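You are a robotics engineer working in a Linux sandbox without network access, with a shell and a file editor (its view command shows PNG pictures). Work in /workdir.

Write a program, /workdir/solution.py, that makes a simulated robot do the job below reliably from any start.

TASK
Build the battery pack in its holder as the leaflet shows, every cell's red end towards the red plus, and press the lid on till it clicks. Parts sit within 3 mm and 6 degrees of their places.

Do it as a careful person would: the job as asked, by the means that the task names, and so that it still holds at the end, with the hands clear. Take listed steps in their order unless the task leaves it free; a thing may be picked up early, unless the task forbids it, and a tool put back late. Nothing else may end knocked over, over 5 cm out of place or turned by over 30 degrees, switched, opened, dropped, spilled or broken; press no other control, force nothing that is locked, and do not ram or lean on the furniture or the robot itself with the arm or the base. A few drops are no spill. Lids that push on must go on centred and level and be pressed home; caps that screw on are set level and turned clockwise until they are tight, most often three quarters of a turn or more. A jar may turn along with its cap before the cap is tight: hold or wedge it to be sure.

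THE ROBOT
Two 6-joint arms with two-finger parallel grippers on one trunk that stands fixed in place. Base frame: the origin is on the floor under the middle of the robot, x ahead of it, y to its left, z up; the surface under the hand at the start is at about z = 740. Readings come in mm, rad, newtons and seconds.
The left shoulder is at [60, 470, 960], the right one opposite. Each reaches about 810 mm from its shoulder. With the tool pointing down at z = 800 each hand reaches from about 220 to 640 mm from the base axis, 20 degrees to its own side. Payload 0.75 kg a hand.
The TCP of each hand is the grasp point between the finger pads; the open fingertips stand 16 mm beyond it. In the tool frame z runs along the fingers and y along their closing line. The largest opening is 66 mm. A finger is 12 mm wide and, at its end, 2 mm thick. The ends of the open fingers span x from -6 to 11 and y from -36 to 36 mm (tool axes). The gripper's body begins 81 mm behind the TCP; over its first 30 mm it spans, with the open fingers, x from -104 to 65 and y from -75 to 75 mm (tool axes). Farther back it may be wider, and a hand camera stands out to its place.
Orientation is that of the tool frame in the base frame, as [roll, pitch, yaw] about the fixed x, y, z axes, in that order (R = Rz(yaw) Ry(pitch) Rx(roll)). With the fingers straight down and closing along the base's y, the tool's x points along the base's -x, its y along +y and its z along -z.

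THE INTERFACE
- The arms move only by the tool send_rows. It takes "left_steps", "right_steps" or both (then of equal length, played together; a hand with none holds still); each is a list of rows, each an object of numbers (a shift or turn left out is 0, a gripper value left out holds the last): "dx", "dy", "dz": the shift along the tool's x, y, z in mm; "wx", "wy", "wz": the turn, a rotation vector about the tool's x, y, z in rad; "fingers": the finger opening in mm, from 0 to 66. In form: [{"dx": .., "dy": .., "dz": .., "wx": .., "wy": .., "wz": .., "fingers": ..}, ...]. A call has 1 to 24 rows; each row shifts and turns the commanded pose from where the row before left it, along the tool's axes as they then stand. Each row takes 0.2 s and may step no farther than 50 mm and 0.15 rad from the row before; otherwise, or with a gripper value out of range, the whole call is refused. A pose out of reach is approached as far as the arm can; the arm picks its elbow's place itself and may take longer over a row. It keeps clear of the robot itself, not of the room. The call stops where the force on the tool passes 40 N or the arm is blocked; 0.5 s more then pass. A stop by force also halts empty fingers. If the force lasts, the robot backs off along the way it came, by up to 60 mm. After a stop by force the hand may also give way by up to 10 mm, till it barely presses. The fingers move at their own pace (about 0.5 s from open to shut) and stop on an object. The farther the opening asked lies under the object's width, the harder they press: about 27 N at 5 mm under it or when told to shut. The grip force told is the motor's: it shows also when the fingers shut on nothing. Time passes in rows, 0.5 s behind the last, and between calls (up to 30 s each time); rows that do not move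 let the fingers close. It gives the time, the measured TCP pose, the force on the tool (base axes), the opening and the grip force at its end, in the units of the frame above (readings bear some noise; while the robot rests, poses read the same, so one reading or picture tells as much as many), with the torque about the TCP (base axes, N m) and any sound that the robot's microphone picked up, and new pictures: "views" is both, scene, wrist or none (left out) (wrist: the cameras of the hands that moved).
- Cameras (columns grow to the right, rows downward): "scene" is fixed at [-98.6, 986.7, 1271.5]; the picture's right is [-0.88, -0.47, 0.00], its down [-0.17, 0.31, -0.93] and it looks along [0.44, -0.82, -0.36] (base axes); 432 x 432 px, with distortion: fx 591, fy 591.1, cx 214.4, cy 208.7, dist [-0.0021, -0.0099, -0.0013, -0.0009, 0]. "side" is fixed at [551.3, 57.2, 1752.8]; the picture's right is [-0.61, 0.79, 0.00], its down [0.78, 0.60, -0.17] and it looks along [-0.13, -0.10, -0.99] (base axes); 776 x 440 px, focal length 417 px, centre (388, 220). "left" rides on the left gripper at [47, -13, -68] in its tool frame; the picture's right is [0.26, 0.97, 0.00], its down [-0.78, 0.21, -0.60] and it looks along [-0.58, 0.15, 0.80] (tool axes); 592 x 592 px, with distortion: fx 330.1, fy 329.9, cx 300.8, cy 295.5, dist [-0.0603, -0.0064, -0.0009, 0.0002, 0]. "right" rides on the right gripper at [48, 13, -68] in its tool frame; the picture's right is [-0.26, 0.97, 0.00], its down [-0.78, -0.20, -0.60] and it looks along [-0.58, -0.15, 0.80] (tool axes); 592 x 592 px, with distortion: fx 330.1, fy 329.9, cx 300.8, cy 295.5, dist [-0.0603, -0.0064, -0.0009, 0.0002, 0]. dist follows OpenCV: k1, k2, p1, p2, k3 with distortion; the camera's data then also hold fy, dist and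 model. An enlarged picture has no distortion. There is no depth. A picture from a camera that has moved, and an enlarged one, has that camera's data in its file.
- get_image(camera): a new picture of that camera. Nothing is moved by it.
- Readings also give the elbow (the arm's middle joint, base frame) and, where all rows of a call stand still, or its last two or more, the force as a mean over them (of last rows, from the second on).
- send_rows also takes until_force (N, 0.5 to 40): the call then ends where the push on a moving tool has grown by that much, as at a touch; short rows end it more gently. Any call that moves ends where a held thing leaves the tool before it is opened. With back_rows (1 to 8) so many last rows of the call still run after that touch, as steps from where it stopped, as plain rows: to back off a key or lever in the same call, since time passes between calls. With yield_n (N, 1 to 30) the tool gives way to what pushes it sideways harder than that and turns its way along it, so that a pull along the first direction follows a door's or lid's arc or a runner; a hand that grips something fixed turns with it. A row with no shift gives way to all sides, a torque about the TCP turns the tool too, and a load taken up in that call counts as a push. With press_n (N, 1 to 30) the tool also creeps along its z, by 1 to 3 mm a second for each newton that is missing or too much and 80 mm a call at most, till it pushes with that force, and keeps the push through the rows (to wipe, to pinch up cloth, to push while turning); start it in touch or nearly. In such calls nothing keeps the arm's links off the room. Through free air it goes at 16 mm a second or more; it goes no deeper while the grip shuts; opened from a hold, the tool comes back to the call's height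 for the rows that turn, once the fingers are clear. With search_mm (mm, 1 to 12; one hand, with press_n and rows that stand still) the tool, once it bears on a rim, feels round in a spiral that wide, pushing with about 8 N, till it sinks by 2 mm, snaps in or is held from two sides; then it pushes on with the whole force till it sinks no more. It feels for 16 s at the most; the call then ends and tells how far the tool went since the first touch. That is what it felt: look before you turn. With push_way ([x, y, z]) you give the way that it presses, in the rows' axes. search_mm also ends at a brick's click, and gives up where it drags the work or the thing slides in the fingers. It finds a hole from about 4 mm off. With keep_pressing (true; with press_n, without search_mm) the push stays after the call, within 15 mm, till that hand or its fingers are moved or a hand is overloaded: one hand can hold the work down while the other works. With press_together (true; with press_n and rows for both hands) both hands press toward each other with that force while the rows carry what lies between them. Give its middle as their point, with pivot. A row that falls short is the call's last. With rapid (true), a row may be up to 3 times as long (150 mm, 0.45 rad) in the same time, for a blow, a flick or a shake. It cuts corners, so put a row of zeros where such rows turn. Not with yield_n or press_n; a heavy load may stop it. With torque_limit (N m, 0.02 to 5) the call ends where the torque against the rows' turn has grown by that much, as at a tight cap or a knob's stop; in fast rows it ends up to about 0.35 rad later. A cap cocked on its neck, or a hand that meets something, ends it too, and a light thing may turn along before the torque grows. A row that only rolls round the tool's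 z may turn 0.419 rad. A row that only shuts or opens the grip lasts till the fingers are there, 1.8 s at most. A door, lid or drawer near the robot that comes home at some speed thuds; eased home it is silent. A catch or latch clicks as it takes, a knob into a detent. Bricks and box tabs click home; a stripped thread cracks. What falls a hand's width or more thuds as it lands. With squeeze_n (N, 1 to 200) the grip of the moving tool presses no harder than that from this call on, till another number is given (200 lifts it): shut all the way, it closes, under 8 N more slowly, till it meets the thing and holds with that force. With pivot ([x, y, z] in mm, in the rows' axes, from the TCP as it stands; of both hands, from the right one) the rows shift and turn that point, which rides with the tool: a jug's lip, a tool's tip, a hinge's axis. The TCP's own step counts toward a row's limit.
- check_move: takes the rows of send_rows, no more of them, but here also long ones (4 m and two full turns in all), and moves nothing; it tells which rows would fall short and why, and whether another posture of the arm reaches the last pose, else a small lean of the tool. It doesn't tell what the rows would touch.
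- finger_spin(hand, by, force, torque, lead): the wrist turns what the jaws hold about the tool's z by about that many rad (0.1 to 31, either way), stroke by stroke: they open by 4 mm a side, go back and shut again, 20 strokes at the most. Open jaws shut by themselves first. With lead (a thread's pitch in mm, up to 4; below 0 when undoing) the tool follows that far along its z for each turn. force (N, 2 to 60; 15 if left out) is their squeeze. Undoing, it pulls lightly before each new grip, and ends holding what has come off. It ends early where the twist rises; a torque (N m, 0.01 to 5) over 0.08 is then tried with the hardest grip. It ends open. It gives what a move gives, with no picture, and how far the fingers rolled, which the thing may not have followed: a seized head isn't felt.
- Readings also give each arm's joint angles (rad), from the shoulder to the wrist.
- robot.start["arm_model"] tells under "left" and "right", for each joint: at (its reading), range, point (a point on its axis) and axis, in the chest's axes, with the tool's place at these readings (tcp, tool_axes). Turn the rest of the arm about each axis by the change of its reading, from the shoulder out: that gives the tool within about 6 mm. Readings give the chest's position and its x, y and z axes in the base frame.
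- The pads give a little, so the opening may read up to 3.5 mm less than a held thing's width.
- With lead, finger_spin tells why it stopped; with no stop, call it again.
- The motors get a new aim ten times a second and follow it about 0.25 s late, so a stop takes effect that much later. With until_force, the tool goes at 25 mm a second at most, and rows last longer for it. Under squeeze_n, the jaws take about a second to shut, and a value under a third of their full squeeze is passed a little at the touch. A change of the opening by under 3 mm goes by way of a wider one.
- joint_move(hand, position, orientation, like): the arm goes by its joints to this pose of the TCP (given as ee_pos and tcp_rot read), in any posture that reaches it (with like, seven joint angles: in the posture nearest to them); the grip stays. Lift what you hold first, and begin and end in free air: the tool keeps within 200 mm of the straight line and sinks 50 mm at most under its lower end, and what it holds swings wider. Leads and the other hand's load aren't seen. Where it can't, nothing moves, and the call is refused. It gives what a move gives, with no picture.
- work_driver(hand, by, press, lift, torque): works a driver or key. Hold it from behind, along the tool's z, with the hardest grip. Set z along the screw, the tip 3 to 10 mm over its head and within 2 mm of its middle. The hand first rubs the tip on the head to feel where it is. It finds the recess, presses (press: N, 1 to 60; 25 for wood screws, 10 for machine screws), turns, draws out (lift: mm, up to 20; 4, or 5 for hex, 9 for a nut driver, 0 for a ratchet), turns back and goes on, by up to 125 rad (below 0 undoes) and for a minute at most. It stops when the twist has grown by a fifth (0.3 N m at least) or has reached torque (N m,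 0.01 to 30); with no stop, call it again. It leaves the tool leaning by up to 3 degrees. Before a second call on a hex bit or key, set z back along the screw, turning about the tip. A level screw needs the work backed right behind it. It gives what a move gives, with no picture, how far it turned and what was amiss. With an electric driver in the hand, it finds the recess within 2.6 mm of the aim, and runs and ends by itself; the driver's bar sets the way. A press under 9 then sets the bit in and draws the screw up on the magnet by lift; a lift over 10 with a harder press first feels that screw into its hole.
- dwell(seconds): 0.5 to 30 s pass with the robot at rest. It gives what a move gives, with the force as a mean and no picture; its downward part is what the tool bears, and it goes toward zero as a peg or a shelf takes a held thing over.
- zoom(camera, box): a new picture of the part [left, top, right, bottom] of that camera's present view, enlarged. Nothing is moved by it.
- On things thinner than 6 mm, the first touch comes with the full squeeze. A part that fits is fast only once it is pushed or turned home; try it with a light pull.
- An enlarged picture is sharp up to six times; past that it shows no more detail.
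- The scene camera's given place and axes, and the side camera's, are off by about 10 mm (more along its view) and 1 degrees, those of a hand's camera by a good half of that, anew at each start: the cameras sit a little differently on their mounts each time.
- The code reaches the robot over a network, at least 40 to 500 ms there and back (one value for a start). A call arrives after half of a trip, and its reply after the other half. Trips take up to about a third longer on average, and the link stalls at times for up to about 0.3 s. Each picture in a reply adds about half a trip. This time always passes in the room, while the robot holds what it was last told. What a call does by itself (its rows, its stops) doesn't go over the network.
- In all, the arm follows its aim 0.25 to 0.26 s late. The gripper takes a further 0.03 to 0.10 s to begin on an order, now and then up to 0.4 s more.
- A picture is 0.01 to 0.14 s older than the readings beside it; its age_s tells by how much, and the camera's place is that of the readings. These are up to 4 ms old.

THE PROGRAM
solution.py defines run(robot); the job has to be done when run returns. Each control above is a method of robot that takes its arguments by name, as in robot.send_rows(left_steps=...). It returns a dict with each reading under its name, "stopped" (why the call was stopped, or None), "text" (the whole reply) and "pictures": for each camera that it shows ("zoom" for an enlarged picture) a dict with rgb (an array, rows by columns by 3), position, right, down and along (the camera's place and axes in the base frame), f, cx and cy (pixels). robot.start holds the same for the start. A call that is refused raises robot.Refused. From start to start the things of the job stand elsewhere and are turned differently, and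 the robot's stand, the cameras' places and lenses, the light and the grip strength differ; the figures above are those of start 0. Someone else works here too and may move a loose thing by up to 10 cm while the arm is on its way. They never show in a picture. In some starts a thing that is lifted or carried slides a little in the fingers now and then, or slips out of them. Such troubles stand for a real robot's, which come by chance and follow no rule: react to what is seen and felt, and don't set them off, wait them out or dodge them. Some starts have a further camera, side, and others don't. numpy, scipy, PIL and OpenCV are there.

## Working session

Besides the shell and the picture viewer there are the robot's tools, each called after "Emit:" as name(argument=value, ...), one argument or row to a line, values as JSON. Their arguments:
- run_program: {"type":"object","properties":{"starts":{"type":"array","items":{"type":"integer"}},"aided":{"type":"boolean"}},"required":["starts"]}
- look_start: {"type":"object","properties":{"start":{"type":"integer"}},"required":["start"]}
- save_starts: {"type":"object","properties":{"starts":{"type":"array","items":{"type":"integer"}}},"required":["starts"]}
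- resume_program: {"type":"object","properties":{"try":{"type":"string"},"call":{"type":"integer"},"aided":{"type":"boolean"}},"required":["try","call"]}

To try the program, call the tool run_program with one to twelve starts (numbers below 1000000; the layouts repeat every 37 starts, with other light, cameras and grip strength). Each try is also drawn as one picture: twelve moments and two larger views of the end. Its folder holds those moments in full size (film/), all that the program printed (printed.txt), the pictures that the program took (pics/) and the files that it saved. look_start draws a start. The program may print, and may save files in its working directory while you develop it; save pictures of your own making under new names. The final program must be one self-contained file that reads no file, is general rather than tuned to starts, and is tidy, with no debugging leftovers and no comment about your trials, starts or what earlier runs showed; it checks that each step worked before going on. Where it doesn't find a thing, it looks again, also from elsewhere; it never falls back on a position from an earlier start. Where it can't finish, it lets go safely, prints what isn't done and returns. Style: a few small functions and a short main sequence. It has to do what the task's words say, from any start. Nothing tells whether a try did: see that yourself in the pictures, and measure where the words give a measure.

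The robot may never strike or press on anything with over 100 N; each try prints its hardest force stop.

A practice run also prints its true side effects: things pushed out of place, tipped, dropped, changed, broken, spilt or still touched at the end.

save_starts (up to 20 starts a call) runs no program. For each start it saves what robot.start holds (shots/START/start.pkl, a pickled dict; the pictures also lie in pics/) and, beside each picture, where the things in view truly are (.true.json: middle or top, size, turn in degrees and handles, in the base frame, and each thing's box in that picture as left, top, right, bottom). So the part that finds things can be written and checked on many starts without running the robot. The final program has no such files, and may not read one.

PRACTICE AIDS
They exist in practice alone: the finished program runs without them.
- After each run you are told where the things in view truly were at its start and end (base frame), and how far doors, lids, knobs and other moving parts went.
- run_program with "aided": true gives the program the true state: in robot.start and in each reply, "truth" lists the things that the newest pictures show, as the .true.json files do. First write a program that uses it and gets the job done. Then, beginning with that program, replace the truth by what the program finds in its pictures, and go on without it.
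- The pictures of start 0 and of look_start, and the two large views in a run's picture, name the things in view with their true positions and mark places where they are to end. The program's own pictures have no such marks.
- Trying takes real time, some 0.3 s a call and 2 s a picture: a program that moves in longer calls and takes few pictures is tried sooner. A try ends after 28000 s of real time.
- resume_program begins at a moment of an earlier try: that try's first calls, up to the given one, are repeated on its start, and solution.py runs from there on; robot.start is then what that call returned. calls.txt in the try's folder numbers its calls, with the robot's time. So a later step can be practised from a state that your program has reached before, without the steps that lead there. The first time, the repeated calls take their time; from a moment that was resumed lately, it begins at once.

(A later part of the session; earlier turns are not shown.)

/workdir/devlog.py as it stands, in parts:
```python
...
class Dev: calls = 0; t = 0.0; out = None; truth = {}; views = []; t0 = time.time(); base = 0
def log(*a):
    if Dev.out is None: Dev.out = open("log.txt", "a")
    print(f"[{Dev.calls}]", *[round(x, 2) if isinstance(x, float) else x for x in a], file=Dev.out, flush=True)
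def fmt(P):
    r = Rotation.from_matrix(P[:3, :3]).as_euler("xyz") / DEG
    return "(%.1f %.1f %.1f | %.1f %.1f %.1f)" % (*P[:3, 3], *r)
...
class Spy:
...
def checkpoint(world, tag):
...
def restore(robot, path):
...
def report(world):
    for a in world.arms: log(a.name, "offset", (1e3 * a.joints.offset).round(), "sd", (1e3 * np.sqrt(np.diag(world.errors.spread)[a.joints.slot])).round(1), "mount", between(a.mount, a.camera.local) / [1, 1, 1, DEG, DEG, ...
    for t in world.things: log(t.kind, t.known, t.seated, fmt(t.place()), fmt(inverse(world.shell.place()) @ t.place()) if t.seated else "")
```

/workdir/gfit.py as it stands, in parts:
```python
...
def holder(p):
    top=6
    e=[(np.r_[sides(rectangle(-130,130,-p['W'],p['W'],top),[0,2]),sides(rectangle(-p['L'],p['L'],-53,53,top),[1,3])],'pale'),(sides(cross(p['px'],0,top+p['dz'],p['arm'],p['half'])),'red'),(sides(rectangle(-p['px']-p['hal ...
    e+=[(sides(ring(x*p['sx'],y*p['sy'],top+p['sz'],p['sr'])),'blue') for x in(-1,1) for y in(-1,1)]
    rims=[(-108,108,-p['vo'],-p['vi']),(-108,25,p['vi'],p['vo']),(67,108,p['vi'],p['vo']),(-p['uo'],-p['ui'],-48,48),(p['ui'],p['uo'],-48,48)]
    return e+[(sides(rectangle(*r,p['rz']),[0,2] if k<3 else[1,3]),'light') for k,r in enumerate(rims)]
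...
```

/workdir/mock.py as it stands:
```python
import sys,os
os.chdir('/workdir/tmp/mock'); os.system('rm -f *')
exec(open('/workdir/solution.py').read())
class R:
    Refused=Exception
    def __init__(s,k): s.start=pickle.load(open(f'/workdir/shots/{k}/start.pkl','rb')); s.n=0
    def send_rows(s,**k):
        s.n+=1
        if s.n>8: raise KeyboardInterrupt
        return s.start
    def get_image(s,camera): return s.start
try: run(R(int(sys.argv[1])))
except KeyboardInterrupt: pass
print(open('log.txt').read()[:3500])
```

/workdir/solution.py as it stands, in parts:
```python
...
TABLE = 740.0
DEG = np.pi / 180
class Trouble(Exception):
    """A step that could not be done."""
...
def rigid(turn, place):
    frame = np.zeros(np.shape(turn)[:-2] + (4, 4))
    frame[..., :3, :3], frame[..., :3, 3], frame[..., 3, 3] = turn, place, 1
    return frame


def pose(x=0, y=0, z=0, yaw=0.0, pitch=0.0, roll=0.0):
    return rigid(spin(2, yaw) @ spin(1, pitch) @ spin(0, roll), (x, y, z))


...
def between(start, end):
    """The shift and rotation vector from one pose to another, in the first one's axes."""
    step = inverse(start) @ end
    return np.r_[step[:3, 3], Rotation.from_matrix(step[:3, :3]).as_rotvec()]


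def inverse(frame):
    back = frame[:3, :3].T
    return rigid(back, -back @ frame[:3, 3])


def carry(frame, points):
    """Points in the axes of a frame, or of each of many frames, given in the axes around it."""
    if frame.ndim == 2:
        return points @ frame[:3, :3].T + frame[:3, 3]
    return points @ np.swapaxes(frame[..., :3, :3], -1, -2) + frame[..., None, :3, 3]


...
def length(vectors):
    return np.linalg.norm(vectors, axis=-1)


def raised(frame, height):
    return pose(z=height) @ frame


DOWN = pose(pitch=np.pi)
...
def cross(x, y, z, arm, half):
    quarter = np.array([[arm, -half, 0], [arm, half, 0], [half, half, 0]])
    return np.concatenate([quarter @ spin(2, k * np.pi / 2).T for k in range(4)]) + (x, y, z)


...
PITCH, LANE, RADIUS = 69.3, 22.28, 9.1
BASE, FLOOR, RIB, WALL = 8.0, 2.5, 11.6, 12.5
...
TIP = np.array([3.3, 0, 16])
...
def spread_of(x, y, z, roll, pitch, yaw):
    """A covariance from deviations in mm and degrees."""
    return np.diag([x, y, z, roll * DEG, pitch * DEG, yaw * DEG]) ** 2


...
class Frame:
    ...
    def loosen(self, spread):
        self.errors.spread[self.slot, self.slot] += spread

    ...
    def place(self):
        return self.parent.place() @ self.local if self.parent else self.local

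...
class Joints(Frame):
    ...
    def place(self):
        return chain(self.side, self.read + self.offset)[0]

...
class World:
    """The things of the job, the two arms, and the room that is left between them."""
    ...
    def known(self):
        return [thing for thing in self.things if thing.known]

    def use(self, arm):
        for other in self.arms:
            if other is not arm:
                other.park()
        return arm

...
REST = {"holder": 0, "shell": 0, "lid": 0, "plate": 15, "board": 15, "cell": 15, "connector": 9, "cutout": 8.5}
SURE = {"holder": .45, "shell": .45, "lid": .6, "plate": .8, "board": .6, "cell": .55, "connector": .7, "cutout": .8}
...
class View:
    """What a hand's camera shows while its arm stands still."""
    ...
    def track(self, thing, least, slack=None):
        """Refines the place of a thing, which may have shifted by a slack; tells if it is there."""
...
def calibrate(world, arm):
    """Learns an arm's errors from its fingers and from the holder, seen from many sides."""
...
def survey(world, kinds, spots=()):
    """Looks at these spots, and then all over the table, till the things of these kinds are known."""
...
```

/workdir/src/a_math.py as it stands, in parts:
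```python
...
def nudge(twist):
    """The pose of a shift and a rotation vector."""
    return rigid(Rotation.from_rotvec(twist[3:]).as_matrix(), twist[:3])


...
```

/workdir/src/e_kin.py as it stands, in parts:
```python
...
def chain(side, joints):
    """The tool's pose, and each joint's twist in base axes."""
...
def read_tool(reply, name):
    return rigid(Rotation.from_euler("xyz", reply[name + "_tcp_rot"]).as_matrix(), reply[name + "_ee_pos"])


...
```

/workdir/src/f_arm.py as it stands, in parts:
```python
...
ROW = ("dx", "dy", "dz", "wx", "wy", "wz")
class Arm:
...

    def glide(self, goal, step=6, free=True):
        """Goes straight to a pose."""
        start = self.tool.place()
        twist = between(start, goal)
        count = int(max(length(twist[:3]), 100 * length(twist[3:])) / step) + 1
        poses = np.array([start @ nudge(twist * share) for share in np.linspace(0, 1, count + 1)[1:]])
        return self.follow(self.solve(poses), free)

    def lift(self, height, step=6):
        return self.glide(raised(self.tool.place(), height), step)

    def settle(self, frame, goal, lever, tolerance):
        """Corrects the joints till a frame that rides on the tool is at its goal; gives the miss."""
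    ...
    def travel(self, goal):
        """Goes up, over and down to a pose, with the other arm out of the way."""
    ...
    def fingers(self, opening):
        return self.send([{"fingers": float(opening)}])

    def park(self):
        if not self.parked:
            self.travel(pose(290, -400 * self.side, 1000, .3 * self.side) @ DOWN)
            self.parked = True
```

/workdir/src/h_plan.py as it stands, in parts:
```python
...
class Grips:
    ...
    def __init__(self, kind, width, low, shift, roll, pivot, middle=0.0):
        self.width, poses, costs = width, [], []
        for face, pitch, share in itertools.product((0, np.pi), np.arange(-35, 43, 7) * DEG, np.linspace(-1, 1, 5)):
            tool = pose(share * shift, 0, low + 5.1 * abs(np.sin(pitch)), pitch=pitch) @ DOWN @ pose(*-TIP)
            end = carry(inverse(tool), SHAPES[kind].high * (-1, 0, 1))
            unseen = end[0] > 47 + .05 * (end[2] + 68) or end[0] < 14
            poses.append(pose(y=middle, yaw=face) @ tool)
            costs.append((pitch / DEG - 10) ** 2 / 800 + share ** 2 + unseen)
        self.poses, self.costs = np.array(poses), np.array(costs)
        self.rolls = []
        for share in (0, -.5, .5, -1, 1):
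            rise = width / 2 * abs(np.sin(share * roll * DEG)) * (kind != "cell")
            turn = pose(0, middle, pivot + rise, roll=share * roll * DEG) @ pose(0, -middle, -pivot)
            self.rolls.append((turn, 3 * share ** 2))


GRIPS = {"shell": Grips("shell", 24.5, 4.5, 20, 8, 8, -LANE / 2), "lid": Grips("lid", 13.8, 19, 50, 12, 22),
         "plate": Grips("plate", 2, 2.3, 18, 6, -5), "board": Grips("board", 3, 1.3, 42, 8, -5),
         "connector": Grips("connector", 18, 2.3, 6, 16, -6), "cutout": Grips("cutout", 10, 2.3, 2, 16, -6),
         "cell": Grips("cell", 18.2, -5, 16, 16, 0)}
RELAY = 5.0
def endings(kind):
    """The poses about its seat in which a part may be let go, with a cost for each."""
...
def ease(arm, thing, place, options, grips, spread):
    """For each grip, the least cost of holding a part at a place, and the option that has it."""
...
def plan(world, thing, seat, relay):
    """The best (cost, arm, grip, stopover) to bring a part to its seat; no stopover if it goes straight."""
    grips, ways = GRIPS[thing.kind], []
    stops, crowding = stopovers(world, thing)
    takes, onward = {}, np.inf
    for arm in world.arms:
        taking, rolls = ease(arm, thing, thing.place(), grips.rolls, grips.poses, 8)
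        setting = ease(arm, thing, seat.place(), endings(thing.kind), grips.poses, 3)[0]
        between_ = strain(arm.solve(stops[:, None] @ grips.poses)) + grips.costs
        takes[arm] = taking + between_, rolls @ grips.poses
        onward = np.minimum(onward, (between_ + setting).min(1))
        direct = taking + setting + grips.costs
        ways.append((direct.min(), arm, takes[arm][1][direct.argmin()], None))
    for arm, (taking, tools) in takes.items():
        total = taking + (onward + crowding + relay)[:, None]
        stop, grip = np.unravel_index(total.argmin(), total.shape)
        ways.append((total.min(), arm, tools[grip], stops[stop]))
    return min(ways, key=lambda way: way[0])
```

```bash
cd /workdir && sed -i 's/setting = ease(arm, thing, seat.place(), /setting = ease(arm, thing, seat, /; s/between_/resting/g' src/h_plan.py && cat > src/i_hands.py <<'E'

# ---------------------------------------------------------------- taking and putting

MOVED = spread_of(6, 4, 2, .5, .5, 4)
JOLTED = spread_of(1.5, 1.5, 1, 3, 3, 2)
SLID = spread_of(3, .3, 3, 1, 6, 1)
DEPTH = {"shell": 6.1, "plate": 10, "board": 8, "connector": 10, "cutout": 8, "cell": 18, "lid": 5.5}


def take(arm, thing, grip):
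    """Looks at a part from close by, grips it and lifts it; tells whether it was there."""
    world, width = arm.world, GRIPS[thing.kind].width
    world.use(arm).travel(raised(thing.place() @ grip, 35))
    arm.fingers(66)
    thing.loosen(spread_of(.7, .7, .5, .1, .1, .5))
    if not View(arm).track(thing, .75 * SURE[thing.kind], MOVED):
        thing.known = False
        return False
    arm.fingers(width + 10)
    goal = thing.place() @ grip
    arm.glide(raised(goal, 10))
    arm.settle(arm.tool, raised(goal, 10), 20, 1.2)
    arm.glide(goal)
    arm.settle(arm.tool, goal, 20, .8)
    if thing.parent is None and thing.place()[2, 3] > TABLE + 12:
        world.stands.append(thing.place()[:3, 3])
    arm.grasp(thing)
    arm.lift(14, free=False)
    arm.lift(20)
    return watch(arm)


def watch(arm):
    """Checks that the part is still in the hand, and refines where it and the pack are."""
    world, view = arm.world, View(arm)
    world.shell.loosen(spread_of(.2, .2, 0, 0, 0, .05))
    for thing in world.known():
        if thing.seated or thing is world.holder:
            view.track(thing, .35)
    arm.held.loosen(SLID / 200)
    return view.track(arm.held, .4, SLID)


def lower(arm, goal, depth):
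    """Lines the held part up just over its opening and lets it down; tells whether it went in."""
    thing, lever = arm.held, arm.held.shape.high[0]
    arm.glide(raised(goal(), depth + 5) @ inverse(thing.local))
    if not watch(arm):
        return False
    arm.settle(thing, raised(goal(), depth + 1.5), lever, .5)
    arm.lift(depth - 4 - (thing.place() - goal())[2, 3], free=False)
    over = (thing.place() - goal())[2, 3]
    log("entered", over - depth, between(goal(), thing.place()) / [1, 1, 1, DEG, DEG, DEG])  # dev
    if over > max(depth - 2, 1):
        return False
    if over > 0:
        arm.lift(-over - .5, free=False)
    log("down", between(goal(), thing.place()) / [1, 1, 1, DEG, DEG, DEG])  # dev
    return True


def put(arm, base, local, options, depth):
    """Brings the held part to a pose on a base, lets it go and sees where it has come to rest."""
    thing = arm.held
    cost, shift = ease(arm, thing, base.place() @ local, options, inverse(thing.local)[None], 3)
    ending = local @ shift[0]
    depth -= shift[0, 2, 3] * (thing.kind == "cell")
    log("put", thing.kind, cost, fmt(shift[0]))  # dev
    arm.travel(raised(base.place() @ ending, depth + 22) @ inverse(thing.local))
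    if not watch(arm):
        raise Trouble("the part was lost")
    for _ in range(5):
        if lower(arm, lambda: base.place() @ ending, depth):
            break
        arm.lift(6)
    arm.release()
    rest = local @ pose(yaw=np.pi * (shift[0, 0, 0] < 0))
    thing.put(base, rest, JOLTED / 4)
    arm.lift(14, free=False)
    arm.lift(20)
    arm.fingers(66)
    view = View(arm)
    view.track(arm.world.holder, .35)
    if thing is not arm.world.shell:
        view.track(arm.world.shell, .35)
    thing.known = view.track(thing, .4, JOLTED)
    miss = between(rest, thing.local)
    log("rest", thing.kind, thing.known, miss / [1, 1, 1, DEG, DEG, DEG])  # dev
    return thing.known and length(miss[:3]) < 2.5 and length(miss[4:]) < 5 * DEG


def install(world, kind, base, local):
    """Brings a part of a kind to its seat, by way of the table where one grip does not do."""
    relay = RELAY
    for _ in range(8):
        survey(world, [kind], [thing.place()[:3, 3] for thing in world.things if thing.kind == kind and not thing.known])
        loose = [thing for thing in world.known() if thing.kind == kind and not thing.seated]
        loose = [thing for thing in loose if thing.parent] or loose
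        ways = [(*plan(world, thing, base.place() @ local, relay), thing) for thing in loose]
        cost, arm, grip, stopover, thing = min(ways, key=lambda way: way[0], default=5 * [np.inf])
        if cost == np.inf:
            break
        log("PLAN", kind, cost, arm.name, "at", fmt(thing.place()), "grip", fmt(grip @ DOWN), "stop", stopover is not None and fmt(stopover))  # dev
        if not take(arm, thing, grip):
            if arm.held:
                raise Trouble("not held")
            continue
        if stopover is not None:
            put(arm, world.holder, inverse(world.holder.place()) @ stopover, [(np.eye(4), 0)], 0)
            relay *= 3
        elif put(arm, base, local, endings(kind), DEPTH[kind]):
            thing.seated = True
            return
    raise Trouble(f"a {kind} could not be put in")


def seats(world):
    """(kind, base, pose on that base) in the order of the leaflet."""
    shell = world.shell
    yield "shell", world.holder, pose(z=BASE)
    for bay in (-1.5, -.5, .5, 1.5):
        yield "plate", shell, pose(bay * PITCH, -LANE / 2, 11.5, 90 * DEG)
    yield "board", shell, pose(-40.2, 33.45, 11.5)
    yield "connector", shell, pose(46.3, 33.4, 11.5)
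    yield "cutout", shell, pose(88.45, 33.4, 11)
    for lane, bay in itertools.product((.5, -.5, -1.5), (-1, 0, 1)):
        yield "cell", shell, pose(bay * PITCH, lane * LANE, 11.6)
    yield "lid", shell, pose(z=7)
E
python - <<'E'
p='/workdir/src/f_arm.py';s=open(p).read()
s=s.replace('''    def lift(self, height, step=6):
        return self.glide(raised(self.tool.place(), height), step)
''','''    def lift(self, height, free=True):
        return self.glide(raised(self.tool.place(), height), free=free)
''')
s=s.replace('''    def glide(self, goal, step=6, free=True):''','''    def glide(self, goal, free=True):''').replace('100 * length(twist[3:])) / step) + 1','100 * length(twist[3:])) / 6) + 1')
s=s.replace('''    def park(self):''','''    def grasp(self, thing):
        """Shuts the fingers, which turn a part square to their pads and centre it."""
        self.fingers(0)
        local = inverse(self.tool.place()) @ thing.place()
        across = np.array([0, np.sign(local[1, 1]), 0])
        along = local[:3, 0] * (1, 0, 1) / length(local[::2, 0])
        turn = np.c_[along, across, np.cross(along, across)]
        pinched = carry(inverse(local), TIP) * (1, 0, 1) + (0, GRIPS[thing.kind].middle, 0)
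        thing.put(self.tool, rigid(turn, TIP * (1, 0, 1) - turn @ pinched), spread_of(.7, .3, .6, 1.5, 1.5, .7))
        self.held = thing
        log("grasp", thing.kind, self.opening, fmt(inverse(thing.local) @ DOWN), "was", fmt(inverse(local) @ DOWN))  # dev

    def release(self):
        self.fingers(GRIPS[self.held.kind].width + 4)
        self.held = None

    def park(self):''')
open(p,'w').write(s)
p='/workdir/src/h_plan.py';s=open(p).read()
s=s.replace("self.width, poses, costs = width, [], []","self.width, self.middle, poses, costs = width, middle, [], []")
open(p,'w').write(s)
E
cat > m3.py <<'E'
UPTO = int(open("/workdir/upto").read()) if os.path.exists("/workdir/upto") else 99
def run(robot):
    robot = Spy(robot); done = 0
    try:
        if RESUME:
            world = restore(robot, RESUME); done = sum(t.seated for t in world.things); Dev.calls = int(RESUME.split("ck")[-1][:-4])
        else:
            world = World(robot)
            for arm in world.arms: calibrate(world, arm)
            survey(world, REST)
            checkpoint(world, "surveyed"); report(world)
        for kind, base, local in list(seats(world))[done:UPTO]:
            install(world, kind, base, local)
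            checkpoint(world, kind)
    except Exception: print(traceback.format_exc()[-600:]); log(traceback.format_exc())
    report(world); print("seated", sum(t.seated for t in world.things), "calls", Dev.calls)
E
cat > mk.sh <<'E'
#!/bin/bash
# mk.sh [devmain.py [upto [checkpoint]]] : dev build with that main; without argument the final build
cd /workdir
if [ -n "$1" ]; then (cat src/*.py devlog.py; echo "UPTO = ${2:-99}; RESUME = '$3'"; cat $1) > solution.py; else cat src/*.py | grep -v '# dev$' > solution.py; fi
python -c "import ast;ast.parse(open('solution.py').read())"
E
sed -i 1d m3.py; ./mk.sh m3.py 3; head -5 runs/013_start18/calls.txt; tail -2 runs/013_start18/calls.txt; python mock.py 0 | tail -5
```

```text
1 2.6 s send_rows
2 5.8 s send_rows
3 5.9 s get_image
4 6.9 s send_rows
5 7.0 s get_image
134 382.6 s send_rows
135 382.7 s get_image
[11]   see holder 0.70/118 way 9.0 (513.3 -4.1 740.0 | -0.0 0.0 -90.7) [-0.   -0.01  0.   -0.01  0.   -0.  ]
[13]  move left t 0.0 miss mrad [ -11 -188 -290  357  871 3249] lag [ 443 -761 -274   68 2429 -376] F [-0. -0. -0.] step [   11   188   290  -357  -871 -3249]
[14] view left tool (355.6 82.3 1032.8 | 178.6 2.7 -179.8) open 65.9
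[14]   see holder 0.70/118 way 9.0 (513.5 -4.2 740.0 | -0.0 -0.0 -90.7) [-0.   -0.   -0.   -0.01 -0.   -0.  ]
```

Emit:
run_program(
  starts=[0,33],
)

```text
start 0: the program ran to its end; ended at 491 s after 280 calls; force stops 0; side effects: none; picture: runs/014_start0/film.png
truly, at the start (base frame, mm): grey pack shell middle [347.0, -3.0, 746.0], turned -85.0 degrees; nickel contact plate middle [454.0, 308.0, 755.0], turned -89.0 degrees; nickel contact plate middle [455.0, 268.0, 755.0], turned -89.0 degrees; nickel contact plate middle [456.0, 228.0, 755.0], turned -89.0 degrees; nickel contact plate middle [456.0, 188.0, 755.0], turned -89.0 degrees; green guard board middle [510.0, 249.0, 755.0], turned -89.0 degrees; blue pack connector middle [358.0, 233.0, 749.0], turned 56.0 degrees; white thermal cutout middle [383.0, 326.0, 748.0], turned -137.0 degrees; lithium cell middle [413.0, -246.0, 755.0], turned -85.0 degrees; lithium cell middle [420.0, -330.0, 755.0], turned 95.0 degrees; lithium cell middle [450.0, -242.0, 755.0], turned -85.0 degrees; lithium cell middle [458.0, -326.0, 755.0], turned -85.0 degrees; lithium cell middle [488.0, -239.0, 755.0], turned 95.0 degrees; lithium cell middle [496.0, -323.0, 755.0], turned -85.0 degrees; lithium cell middle [526.0, -235.0, 755.0], turned 95.0 degrees; lithium cell middle [534.0, -319.0, 755.0], turned -85.0 degrees
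truly, at the end (base frame, mm): grey pack shell middle [509.0, -10.0, 754.0], turned -90.0 degrees; nickel contact plate middle [493.0, 94.0, 760.0], turned 90.0 degrees; nickel contact plate middle [455.0, 268.0, 755.0], turned -89.0 degrees; nickel contact plate middle [456.0, 228.0, 755.0], turned -89.0 degrees; nickel contact plate middle [494.0, 25.0, 760.0], turned -90.0 degrees; green guard board middle [510.0, 249.0, 755.0], turned -89.0 degrees; blue pack connector middle [358.0, 233.0, 749.0], turned 56.0 degrees; white thermal cutout middle [383.0, 326.0, 748.0], turned -137.0 degrees; lithium cell middle [413.0, -246.0, 755.0], turned -85.0 degrees; lithium cell middle [420.0, -330.0, 755.0], turned 95.0 degrees; lithium cell middle [450.0, -242.0, 755.0], turned -85.0 degrees; lithium cell middle [458.0, -326.0, 755.0], turned -85.0 degrees; lithium cell middle [488.0, -239.0, 755.0], turned 95.0 degrees; lithium cell middle [496.0, -323.0, 755.0], turned -85.0 degrees; lithium cell middle [526.0, -235.0, 755.0], turned 95.0 degrees; lithium cell middle [534.0, -319.0, 755.0], turned -85.0 degrees
seated 3 calls 280

start 33: the program ran to its end; ended at 516 s after 285 calls; force stops 0; side effects: none; picture: runs/014_start33/film.png
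truly, at the start (base frame, mm): grey pack shell middle [409.0, -61.0, 746.0], turned -114.0 degrees; nickel contact plate middle [549.0, 278.0, 755.0], turned -95.0 degrees; nickel contact plate middle [546.0, 238.0, 755.0], turned -95.0 degrees; nickel contact plate middle [542.0, 198.0, 755.0], turned -95.0 degrees; nickel contact plate middle [538.0, 158.0, 755.0], turned -95.0 degrees; green guard board middle [598.0, 213.0, 755.0], turned -95.0 degrees; blue pack connector middle [440.0, 249.0, 749.0], turned -8.0 degrees; white thermal cutout middle [357.0, 99.0, 748.0], turned 50.0 degrees; lithium cell middle [407.0, -266.0, 755.0], turned -89.0 degrees; lithium cell middle [408.0, -350.0, 755.0], turned 91.0 degrees; lithium cell middle [445.0, -266.0, 755.0], turned -89.0 degrees; lithium cell middle [446.0, -350.0, 755.0], turned -89.0 degrees; lithium cell middle [483.0, -265.0, 755.0], turned 91.0 degrees; lithium cell middle [484.0, -349.0, 755.0], turned -89.0 degrees; lithium cell middle [521.0, -265.0, 755.0], turned 91.0 degrees; lithium cell middle [522.0, -349.0, 755.0], turned -89.0 degrees
truly, at the end (base frame, mm): grey pack shell middle [558.0, -60.0, 754.0], turned -90.0 degrees; nickel contact plate middle [549.0, 277.0, 755.0], turned -95.0 degrees; nickel contact plate middle [546.0, 237.0, 755.0], turned -95.0 degrees; nickel contact plate middle [543.0, -26.0, 760.0], turned 90.0 degrees; nickel contact plate middle [543.0, 43.0, 760.0], turned -90.0 degrees; green guard board middle [598.0, 212.0, 755.0], turned -95.0 degrees; blue pack connector middle [440.0, 249.0, 749.0], turned -8.0 degrees; white thermal cutout middle [357.0, 99.0, 748.0], turned 50.0 degrees; lithium cell middle [407.0, -266.0, 755.0], turned -89.0 degrees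; lithium cell middle [408.0, -350.0, 755.0], turned 91.0 degrees; lithium cell middle [445.0, -266.0, 755.0], turned -89.0 degrees; lithium cell middle [446.0, -350.0, 755.0], turned -89.0 degrees; lithium cell middle [483.0, -265.0, 755.0], turned 91.0 degrees; lithium cell middle [484.0, -349.0, 755.0], turned -89.0 degrees; lithium cell middle [521.0, -265.0, 755.0], turned 91.0 degrees; lithium cell middle [522.0, -349.0, 755.0], turned -89.0 degrees
seated 3 calls 285
```

```bash
cd /workdir && awk '/CHECKPOINT surveyed/{f=1} f' runs/014_start0/log.txt | grep -vE "True False|False False| move |offset" | cut -c1-175 | sed 's/way 9.0 //' | head -120
```

```text
[72] CHECKPOINT surveyed real 201 cpu 26
[72] PLAN shell 3.47 right at (348.9 1.6 738.4 | -0.1 -0.4 -85.1) grip (20.4 -11.1 19.5 | 0.0 28.0 0.0) stop False
[75] view right tool (343.0 -18.8 792.0 | -179.8 -27.5 94.5) open 65.9
[75]   see shell 0.70/492 (348.9 1.2 739.9 | 0.0 -0.5 -85.1) [ 0.43 -0.01  1.49  0.16 -0.14  0.02]
[77] settle [ 2.99 -1.7  -0.75 -0.1   0.56 -0.46]
[78] settle [-3.12 -2.55  0.58  0.5  -0.41 -0.42]
[79] settle [-0.66 -0.53  1.05  0.03 -0.06 -0.16]
[80] settle [-1.44 -2.61  2.01  0.55 -0.2   0.75]
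[81] settle [ 0.24  1.53  0.38 -0.1   0.11  0.7 ]
[82] settle [ 0.72  0.58 -1.17  0.01  0.11  0.23]
[83] settle [-0.56 -0.38 -0.    0.04 -0.07  0.39]
[84] grasp shell 24.2 (20.3 -11.1 20.6 | 0.0 28.2 0.0) was (20.3 -10.3 20.6 | 0.1 28.2 0.3)
[87] view right tool (340.0 -18.2 792.2 | -179.6 -27.7 94.7) open 24.2
[87]   NOT holder 0.00/0 (510.4 -4.1 740.0 | 0.0 -0.0 -90.1) [-0.  0.  0. -0. -0.  0.]
[87]   see shell 0.68/287 (349.4 1.0 770.9 | -0.6 -0.8 -85.2) [ 1.81 -0.03 -0.36 -0.2  -0.28 -0.06]
[87] put shell [1.44] (0.0 0.0 0.0 | 0.0 0.0 0.0)
[89] view right tool (500.5 -20.1 796.5 | -179.9 -28.7 89.8) open 24.2
[89]   NOT holder 0.00/0 (510.4 -4.1 740.0 | 0.0 -0.0 -90.1) [ 0. -0.  0. -0. -0.  0.]
[89]   see shell 0.68/287 (511.6 -1.4 775.6 | -0.2 0.3 -90.2) [ 0.05 -0.01 -0.04  0.06 -0.01 -0.01]
[91] view right tool (501.4 -20.8 780.8 | 179.7 -28.7 90.0) open 24.2
[91]   see holder 0.49/69 (510.0 -4.8 740.1 | 0.1 -0.2 -90.2) [ 0.66 -0.44  0.08  0.04 -0.21 -0.07]
[91]   see shell 0.70/286 (512.9 -1.9 760.0 | 0.0 0.5 -90.2) [ 0.02 -0.01  0.   -0.01  0.02  0.  ]
[91] settle [ 2.54 -2.63 -4.37 -0.03 -0.5   0.07]
[92] settle [-2.36  2.58  3.3   0.94  0.41 -0.55]
[93] settle [ 0.69 -1.6  -0.38 -0.02 -0.01 -0.22]
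[94] settle [ 1.4  -1.15 -1.19  0.25 -0.12 -0.02]
[95] settle [-0.34  1.16  0.82  0.77  0.01  0.01]
[96] settle [ 0.03 -0.37  0.2   0.36  0.    0.05]
[97] entered 0.18 [-1.12  2.34  6.27  0.47  0.5  -0.23]
[100] view right tool (497.5 -22.7 778.9 | -179.7 -28.2 89.7) open 24.2
[100]   see holder 0.56/61 (510.3 -4.6 740.1 | 0.1 -0.1 -90.1) [ 0.17 -0.01  0.1   0.03 -0.08 -0.01]
[100]   see shell 0.71/288 (508.7 -4.2 757.7 | -0.4 -0.7 -90.3) [ 0.08  0.02 -0.09  0.03 -0.49 -0.05]
[100] settle [ 0.15  1.63 -2.08  0.44  0.64  0.15]
[101] settle [ 0.84 -0.63 -0.19  0.13  0.04 -0.19]
[102] settle [-0.85  1.65  0.02  1.22  0.17 -0.08]
[103] settle [ 0.23 -1.97 -1.17  0.36 -0.18  0.15]
[104] settle [-0.47 -0.42  0.61  0.34 -0.05 -0.12]
[105] settle [ 0.53  0.38  0.3   0.28 -0.05 -0.15]
[106] settle [ 0.02  0.89  0.3   0.34  0.17 -0.3 ]
[107] settle [ 0.76 -0.97 -0.58  0.15 -0.12  0.22]
[108] entered 2.54 [-2.67  4.4   8.64  0.67  0.75 -0.1 ]
[111] view right tool (499.6 -21.7 780.3 | 179.7 -28.7 90.2) open 24.2
[111]   see holder 0.67/48 (510.1 -4.4 739.8 | 0.0 -0.0 -90.1) [-0.04 -0.15 -0.24  0.02 -0.02  0.  ]
[111]   see shell 0.70/288 (510.9 -3.2 759.7 | 0.1 -0.2 -90.0) [ 0.01  0.   -0.02  0.02 -0.03 -0.01]
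[111] settle [ 1.27 -0.63 -4.05 -0.05  0.18 -0.12]
[112] settle [-0.67  0.42 -2.67 -0.08  0.25 -0.18]
[113] settle [-0.54  0.82  1.88  0.4  -0.17  0.18]
[114] settle [ 0.69 -1.57 -1.96 -0.37 -0.31  0.12]
[115] settle [ 1.79 -0.84 -2.75 -0.31 -0.31  0.2 ]
[116] settle [-0.54 -1.74  0.52 -0.33  0.09  0.2 ]
[117] settle [-1.03  1.34  1.12  0.21  0.28 -0.32]
[118] settle [ 1.21 -1.66 -2.69 -0.22 -0.14 -0.1 ]
[119] entered -0.45 [-3.12  1.84  5.65  0.11  0.58 -0.28]
[122] view right tool (500.3 -23.0 780.6 | 180.0 -29.1 90.0) open 24.2
[122]   see holder 0.66/49 (510.0 -4.5 740.0 | 0.0 -0.1 -90.1) [ 0.05 -0.27 -0.06  0.   -0.04  0.  ]
[122]   see shell 0.70/287 (511.7 -4.4 759.9 | 0.1 -0.6 -90.4) [ 0.18  0.1  -0.08  0.21 -0.81 -0.25]
[122] settle [ 0.13 -1.45 -4.25  0.01  0.52  0.14]
[123] settle [ 0.97 -1.18 -1.44  0.09 -0.24  0.5 ]
[124] settle [-0.47 -2.14  2.05 -0.2   0.33 -0.06]
[125] settle [ 0.46  0.32  1.94  0.32 -0.22 -0.03]
[126] settle [-1.03  1.96  2.5   0.71  0.13 -0.26]
[127] settle [-1.18  1.71  1.77  0.77  0.3  -0.18]
[128] settle [ 0.27 -0.19  0.6   0.12  0.06  0.07]
[129] entered -1.11 [-0.49  0.67  4.99 -0.    0.1  -0.03]
[132] view right tool (501.0 -20.9 784.0 | 179.7 -30.0 90.5) open 24.2
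[132]   see holder 0.66/34 (510.1 -4.6 740.2 | 0.0 -0.0 -90.1) [ 0.09 -0.12  0.13  0.02 -0.02 -0.01]
[132]   see shell 0.71/288 (512.3 -1.9 763.4 | 0.4 0.2 -90.0) [ 0.03  0.02 -0.04  0.12 -0.13 -0.07]
[132] settle [ 2.69 -2.15 -7.74 -0.31 -0.22 -0.13]
[133] settle [-1.27  0.19  0.85  0.39  0.03  0.09]
[134] settle [ 0.37 -0.61 -2.93 -0.23 -0.04 -0.09]
[135] settle [-0.64  0.04 -0.85 -0.3   0.14 -0.34]
[136] settle [-0.39  1.13  0.91 -0.25  0.26 -0.25]
[137] settle [-0.47  0.87  2.37 -0.24  0.37 -0.02]
[138] settle [-0.18 -1.71  0.07 -0.23 -0.31  0.27]
[139] settle [-0.17 -2.58 -3.19 -0.48 -0.32  0.29]
[140] entered -0.32 [-1.92  1.34  5.78  0.47  0.53 -0.31]
[146] view right tool (499.2 -19.6 813.6 | -179.9 -30.5 89.7) open 65.9
[146]   see holder 0.55/173 (510.1 -4.3 739.9 | 0.1 -0.2 -90.1) [-0.22 -0.11 -0.17  0.04 -0.16  0.04]
[146]   see shell 0.69/515 (510.3 -3.9 748.9 | 0.0 -0.2 -90.1) [-0.52  0.02  0.92 -0.02 -0.19  0.05]
[146] rest shell True [-0.44  0.02  0.76 -0.02 -0.18  0.05]
[146] CHECKPOINT shell real 324 cpu 31
[146] PLAN plate 0.46 left at (456.4 313.3 755.0 | 0.0 -0.0 1.1) grip (7.1 0.0 18.3 | 0.0 14.0 0.0) stop False
[150] view left tool (454.7 308.9 793.3 | 180.0 -15.6 -179.0) open 65.9
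[150]   see plate 0.94/27 (457.3 313.1 755.4 | -0.0 -0.1 1.1) [ 0.86 -0.2   0.41 -0.01 -0.09 -0.04]
[152] settle [-0.28  6.27  1.38 -0.21 -0.27 -0.23]
[153] settle [ 3.45  2.07  1.71 -0.01  0.41 -0.15]
[154] settle [-0.35 -1.03  1.3   0.37 -0.85  0.06]
[155] settle [-0.74  5.09 -0.27  0.38 -0.28 -0.75]
[156] settle [ 0.05  0.67 -2.33  0.29 -0.28 -0.22]
[157] settle [ 0.17  1.82  1.86 -0.57 -0.05  0.36]
[158] settle [ 1.2   0.15 -0.27 -0.19  0.11  0.17]
[159] settle [-1.48 -1.14 -2.62  0.01 -0.35  0.05]
[160] settle [-3.09 -0.88  0.55  0.21 -0.58 -0.2 ]
[161] settle [ 0.34 -1.06  1.7  -0.12  0.22 -0.05]
[162] settle [ 1.06 -0.93  0.05 -0.07  0.33 -0.07]
[163] settle [-1.28  0.08 -0.2  -0.02 -0.3  -0.21]
[164] settle [-0.02  0.61  0.13 -0.1  -0.13 -0.32]
[165] grasp plate 2.0 (8.3 0.0 18.2 | 0.0 13.8 0.0) was (8.3 -0.7 18.2 | -0.2 13.8 -0.3)
[168] view left tool (464.3 314.4 805.2 | 179.8 -14.2 -178.8) open 2.0
[168]   NOT holder 0.00/0 (510.5 -4.5 740.0 | 0.0 -0.0 -90.1) [-0.  0.  0. -0. -0.  0.]
[168]   NOT shell 0.00/0 (510.5 -4.1 748.8 | 0.0 -0.2 -90.1) [-0.  0.  0. -0. -0. -0.]
[168]   see plate 0.89/11 (456.2 314.4 787.1 | -0.3 0.6 1.1) [ 0.35  0.1   0.03 -0.43  0.14  0.02]
[168] put plate [0.4] (0.0 0.0 0.0 | 0.0 0.0 180.0)
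[171] view left tool (491.7 97.4 812.6 | 179.1 -14.3 0.1) open 2.0
[171]   see holder 0.68/129 (508.6 -4.7 740.5 | -0.2 -0.2 -90.2) [ 0.18 -1.85  0.54 -0.2  -0.18 -0.07]
[171]   see shell 0.67/272 (510.0 -4.5 749.5 | 0.1 -0.0 -90.0) [ 0.59 -0.18  0.7   0.12  0.18 -0.02]
[171]   see plate 0.88/11 (500.9 97.2 793.9 | 0.1 0.7 -179.9) [ 0.03  0.03 -0.   -0.16 -0.03  0.03]
[173] view left tool (488.7 98.6 792.6 | 179.2 -13.9 0.0) open 2.0
[173]   see holder 0.65/110 (510.4 -4.8 740.3 | 0.0 -0.1 -90.0) [ 0.28  0.03  0.23 -0.01 -0.04  0.01]
[173]   see shell 0.68/246 (510.5 -4.7 749.3 | 0.1 -0.0 -90.0) [0.26 0.18 0.25 0.01 0.05 0.01]
[173]   see plate 0.89/11 (496.8 98.3 774.1 | 0.0 0.2 179.8) [ 0.05  0.01 -0.03 -0.11 -0.03  0.01]
[173] settle [-2.51 -1.01 -2.14  0.01 -0.05  0.16]
[174] settle [-0.37  0.63  0.43 -0.22  0.23  0.08]
[175] settle [-0.09 -0.67  0.52 -0.1  -0.1   0.47]
[176] settle [ 1.04 -0.75 -1.9  -0.28 -0.17  0.03]
[177] settle [-0.55  0.76 -0.81 -0.02  0.22 -0.38]
[178] settle [-0.45 -0.21  1.72 -0.    0.01  0.22]
[179] settle [ 0.11 -0.01  0.27  0.07  0.23  0.18]
[180] entered -0.77 [-0.08  0.99  9.23  0.24 -0.23  0.15]
[183] view left tool (489.1 98.5 795.8 | 179.2 -13.8 0.1) open 2.0
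```

```bash
cd /workdir && grep -E " move " runs/014_start0/log.txt | awk -F'[][]' '$2>=76 && $2<=84 || $2>=111 && $2<=119 || $2>=150 && $2<=180' | sed 's/ move //; s/miss mrad/m/; s/  */ /g' | cut -c1-140; grep -n -i "jitter\|lag" old/* 2>/dev/null | head -5; ls old
```

```text
[77] right t 220.5 m [ -4 5 -5 -15 7 17] lag [ -3 2 -11 -22 10 19] F [-1. -3. 5.] step [ 4 44 5 47 -46 -54]
[78] right t 221.7 m [ 0 -1 -1 11 -12 -9] lag [ -3 43 3 -11 -2 10] F [ 0. 0. -8.] step [ 4 -3 -1 6 0 0]
[79] right t 223.0 m [ 0 -3 2 1 -2 -5] lag [ 2 41 -10 -12 -7 6] F [ 6. 9. -9.] step [-1 0 5 -4 9 0]
[80] right t 224.6 m [ -1 -4 -1 -3 -5 -10] lag [ -4 -2 2 -14 5 9] F [-7. -9. 6.] step [ 1 25 -1 21 -18 -28]
[81] right t 225.9 m [ 1 -2 3 2 4 -12] lag [ -4 -4 -7 -12 -3 2] F [1. 0. 4.] step [ 2 3 3 0 2 12]
[82] right t 227.1 m [ 1 4 -2 -2 2 7] lag [ 3 -1 0 -16 7 9] F [-6. -9. 6.] step [-1 2 -1 2 -5 0]
[83] right t 228.4 m [ 0 0 -2 1 0 -3] lag [ 3 44 -1 -15 -3 6] F [-1. 0. -8.] step [-1 -2 -1 0 3 0]
[112] right t 266.2 m [ 2 -10 10 -8 -4 0] lag [ 6 -4 4 -16 3 8] F [-5. -4. 4.] step [-3 4 6 11 -5 -8]
[113] right t 267.3 m [-2 4 0 10 3 -2] lag [ 3 0 4 -6 6 5] F [-12. -9. 5.] step [ 0 4 3 6 -11 -4]
[114] right t 268.6 m [-1 -3 0 2 -5 -2] lag [-3 47 6 -3 1 -4] F [ 7. 5. -8.] step [ 2 -2 -3 -9 0 2]
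[115] right t 269.9 m [ 1 -2 -3 2 -2 4] lag [-2 -3 1 -1 -5 0] F [-4. -5. 3.] step [ 1 1 2 -3 3 2]
[116] right t 271.0 m [-1 3 -4 -5 -2 4] lag [ 5 0 -3 -6 -8 9] F [-6. -5. 3.] step [-1 2 3 -2 2 -3]
[117] right t 272.3 m [ 0 1 1 -2 6 -3] lag [-2 48 -2 -8 -1 6] F [ 1. 0. -7.] step [ 0 -1 0 5 6 -3]
[118] right t 273.3 m [ 0 1 -10 -2 5 1] lag [ -2 49 -4 -10 11 1] F [ 2. 1. -6.] step [ 0 0 -1 2 -6 3]
[119] right t 274.8 m [ 1 -4 -1 6 0 6] lag [-1 -4 -6 -4 11 12] F [-15. -12. 10.] step [ 0 15 -1 5 -12 -9]
[152] left t 323.3 m [ 10 5 -16 7 13 4] lag [ 5 -4 8 14 12 -1] F [-13. 5. 3.] step [-11 21 -8 -12 -41 -8]
[153] left t 324.4 m [ 2 0 -6 -1 -9 -3] lag [ 8 -4 1 13 3 -4] F [ 4. -2. 2.] step [-10 0 6 -8 0 0]
[154] left t 325.6 m [-2 1 -6 -1 12 0] lag [ 5 -3 -5 13 -3 -4] F [ 2. -1. 3.] step [-1 0 7 0 9 0]
[155] left t 326.9 m [12 1 -1 0 -4 -1] lag [ 1 -2 -6 13 8 -5] F [ 6. -2. 3.] step [ 2 0 4 0 -10 0]
[156] left t 327.9 m [ 2 1 5 0 -8 0] lag [ 7 -2 -2 12 0 -5] F [ 7. -3. 3.] step [-11 0 3 0 0 0]
[157] left t 329.4 m [-1 -2 -4 10 4 2] lag [ 6 -6 -6 8 12 0] F [ 2. -1. 5.] step [ -3 13 6 4 -25 -2]
[158] left t 330.5 m [-1 2 -2 0 -3 -1] lag [ 5 -4 -8 13 8 -1] F [ 0. -0. 4.] step [ 0 2 3 -8 -2 0]
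[159] left t 331.7 m [-1 0 9 1 -5 -3] lag [ 0 -4 1 15 -8 -3] F [ 1. -0. 2.] step [ 1 0 1 -2 5 0]
[160] left t 333.0 m [ 1 -3 3 -2 13 -1] lag [ 1 30 10 13 4 -4] F [-2. 0. -7.] step [ 1 -3 -5 0 0 0]
[161] left t 334.2 m [-3 -3 0 1 2 -1] lag [ 3 -7 10 13 11 -5] F [-13. 5. 4.] step [ 0 2 -2 0 -14 0]
[162] left t 335.5 m [-2 1 -1 -1 -2 1] lag [-2 -6 0 12 9 -4] F [-4. 3. 4.] step [ 3 3 1 0 -3 0]
[163] left t 336.7 m [ 0 1 -1 2 7 -1] lag [-1 -5 -1 10 -1 -6] F [2. 0. 2.] step [2 0 0 1 4 0]
[164] left t 338.0 m [ 1 2 -3 2 4 -2] lag [ 4 -3 7 16 12 -8] F [-14. 3. 4.] step [-1 0 -1 -1 -4 0]
[166] left t 340.9 m [ 0 5 -2 -8 4 6] lag [ 3 35 5 9 3 -4] F [-3. 1. -8.] step [ 0 -28 -2 -1 30 3]
[167] left t 342.6 m [-1 2 1 3 0 2] lag [ 2 32 8 10 -2 -8] F [ 1. -0. -8.] step [ 0 -38 -7 -1 45 4]
[170] left t 351.4 m [ 2 1 -10 -5 0 6] lag [ 1 -5 -10 11 13 -2] F [ 2. -1. 5.] step [ 433 157 -322 -275 -244 -2598]
[172] left t 354.0 m [ 1 -1 4 0 -7 -1] lag [ 5 -6 -6 3 6 2] F [ 3. -3. 4.] step [ -4 25 17 5 -34 -2]
[174] left t 356.0 m [ -1 2 -4 5 7 -10] lag [ 3 -3 -4 7 13 -2] F [-6. 5. 3.] step [ -6 4 0 4 -10 0]
[175] left t 357.2 m [ 1 2 -1 -2 -2 -5] lag [ 0 -2 6 9 11 -7] F [-13. 13. 3.] step [ 2 0 -1 -4 -1 5]
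[176] left t 358.5 m [-1 -2 -3 1 1 -1] lag [ 3 37 2 10 -1 -9] F [ 5. -4. -8.] step [-1 -1 -1 0 4 7]
[177] left t 359.8 m [ 0 -1 -1 1 7 6] lag [-1 -5 -7 11 5 -3] F [ 5. -4. 4.] step [1 2 2 0 1 0]
[178] left t 360.9 m [ 1 3 1 -1 -4 -2] lag [ 0 -2 -6 8 8 0] F [0. 0. 2.] step [ 1 2 1 -2 -6 -4]
[179] left t 362.2 m [-1 3 -6 4 6 -5] lag [ 2 40 -4 12 11 -5] F [-4. 3. -8.] step [-1 -2 -2 0 4 0]
[180] left t 363.5 m [ 0 -5 -1 4 4 4] lag [ 2 -7 -7 12 11 -5] F [-1. 1. 4.] step [ 0 9 1 -1 -10 2]
cal1.pkl
cal2.py
cal3.py
cal4.py
fr.py
fr2.py
head.txt
survey.py
```

```bash
cd /workdir && cat old/fr2.py | head -60; for r in runs/00*; do echo $r $(wc -l < $r/calls.txt) $(ls $r | grep -vE "film|pics|calls|printed|solution" | head -5); done
```

```text
from kin import *
np.set_printoptions(precision=1,suppress=True,linewidth=170)
L=pickle.load(open('runs/010_start10/log.pkl','rb'))
st=pickle.load(open('shots/10/start.pkl','rb'));h='left'
p0,R0=fk(h,rq(st,h));m=st['arm_model'][h]
for name,(p1,R1) in dict(same=(p0,R0),ee=rpose(st,h),model=(np.array(m['tcp'])+[0,0,960],np.array(m['tool_axes']).T)).items():
 for rn,rf in dict(none=lambda R:R,rpy=lambda R:Rot.from_euler('xyz',Rot.from_matrix(R).as_euler('xyz').round(2)).as_matrix(),rv=lambda R:vr(rv(R).round(2)),mat=lambda R:Rot.from_matrix(R.round(2)).as_matrix()).items():
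  for pn,pf in dict(none=lambda p:p,mm=lambda p:p.round()).items():
    E=[]
    for l in L:
        p,R=fk(h,l['qs'][-1]);p,R=p1+R1@R0.T@(p-p0),R1@R0.T@R
        E.append(l['q']-ik(h,pf(p),rf(R)))
    E=np.array(E).reshape(4,16,6)*1000
    print(name,rn,pn,(E-E.mean(1,keepdims=True)).reshape(-1,6).std(0))
runs/002_start1
runs/004_start1 5
runs/005_start1 8
runs/006_start30 19 log.pkl
runs/007_start0 66 log.pkl
runs/008_start10 57 log.pkl
runs/008_start19 58 log.pkl
runs/008_start21 57 log.pkl
runs/009_start10 33bash: runs/002_start1/calls.txt: No such file or directory
```

```bash
cd /workdir && cat > m4.py <<'E'
def run(robot):
    robot = Spy(robot); world = World(robot); arm = world.arms[0]; D = []
    arm.travel(pose(460, 180, 850, np.pi, 14 * DEG) @ DOWN)
    cmd = chain(arm.side, arm.aim)[0]
    def go(tag, *twists):
        nonlocal cmd
        for t in twists: cmd = cmd @ nudge(np.array(t, float))
        r = robot.send_rows(left_steps=[dict(zip(ROW, map(float, t))) for t in twists])
        D.append(dict(tag=tag, cmd=cmd, tool=read_tool(r, "left"), q=r["left_joint angles"], t=r["t"]))
    z = np.zeros(6); E = np.eye(6)
    for _ in range(8): go("zero", z)
    for ax, st, n in ((1, .5, 14), (1, -.5, 14), (0, .5, 14), (0, -.5, 14)):
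        for _ in range(n): go(f"t{ax}{st}", E[ax] * st)
    for _ in range(14): go("r5", E[5] * .002)
    for _ in range(14): go("r4", E[4] * .002)
    for _ in range(6): go("zero", z)
    for _ in range(6): go("loop", E[1] * 10, -E[1] * 10)
    for _ in range(6): go("rloop", E[3] * .03, -E[3] * .03)
    pickle.dump(D, open("D.pkl", "wb"))
E
./mk.sh m4.py
```

```text
(no output)
```

Emit:
run_program(
  starts=[0],
)

```text
start 0: the program ran to its end; ended at 128 s after 112 calls; force stops 0; side effects: none; picture: runs/015_start0/film.png
truly, at the start (base frame, mm): grey pack shell middle [347.0, -3.0, 746.0], turned -85.0 degrees; nickel contact plate middle [454.0, 308.0, 755.0], turned -89.0 degrees; nickel contact plate middle [455.0, 268.0, 755.0], turned -89.0 degrees; nickel contact plate middle [456.0, 228.0, 755.0], turned -89.0 degrees; nickel contact plate middle [456.0, 188.0, 755.0], turned -89.0 degrees; green guard board middle [510.0, 249.0, 755.0], turned -89.0 degrees; blue pack connector middle [358.0, 233.0, 749.0], turned 56.0 degrees; white thermal cutout middle [383.0, 326.0, 748.0], turned -137.0 degrees; lithium cell middle [413.0, -246.0, 755.0], turned -85.0 degrees; lithium cell middle [420.0, -330.0, 755.0], turned 95.0 degrees; lithium cell middle [450.0, -242.0, 755.0], turned -85.0 degrees; lithium cell middle [458.0, -326.0, 755.0], turned -85.0 degrees; lithium cell middle [488.0, -239.0, 755.0], turned 95.0 degrees; lithium cell middle [496.0, -323.0, 755.0], turned -85.0 degrees; lithium cell middle [526.0, -235.0, 755.0], turned 95.0 degrees; lithium cell middle [534.0, -319.0, 755.0], turned -85.0 degrees
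truly, at the end (base frame, mm): grey pack shell middle [347.0, -3.0, 746.0], turned -85.0 degrees; nickel contact plate middle [454.0, 308.0, 755.0], turned -89.0 degrees; nickel contact plate middle [455.0, 268.0, 755.0], turned -89.0 degrees; nickel contact plate middle [456.0, 228.0, 755.0], turned -89.0 degrees; nickel contact plate middle [456.0, 188.0, 755.0], turned -89.0 degrees; green guard board middle [510.0, 249.0, 755.0], turned -89.0 degrees; blue pack connector middle [358.0, 233.0, 749.0], turned 56.0 degrees; white thermal cutout middle [383.0, 326.0, 748.0], turned -137.0 degrees; lithium cell middle [413.0, -246.0, 755.0], turned -85.0 degrees; lithium cell middle [420.0, -330.0, 755.0], turned 95.0 degrees; lithium cell middle [450.0, -242.0, 755.0], turned -85.0 degrees; lithium cell middle [458.0, -326.0, 755.0], turned -85.0 degrees; lithium cell middle [488.0, -239.0, 755.0], turned 95.0 degrees; lithium cell middle [496.0, -323.0, 755.0], turned -85.0 degrees; lithium cell middle [526.0, -235.0, 755.0], turned 95.0 degrees; lithium cell middle [534.0, -319.0, 755.0], turned -85.0 degrees
```

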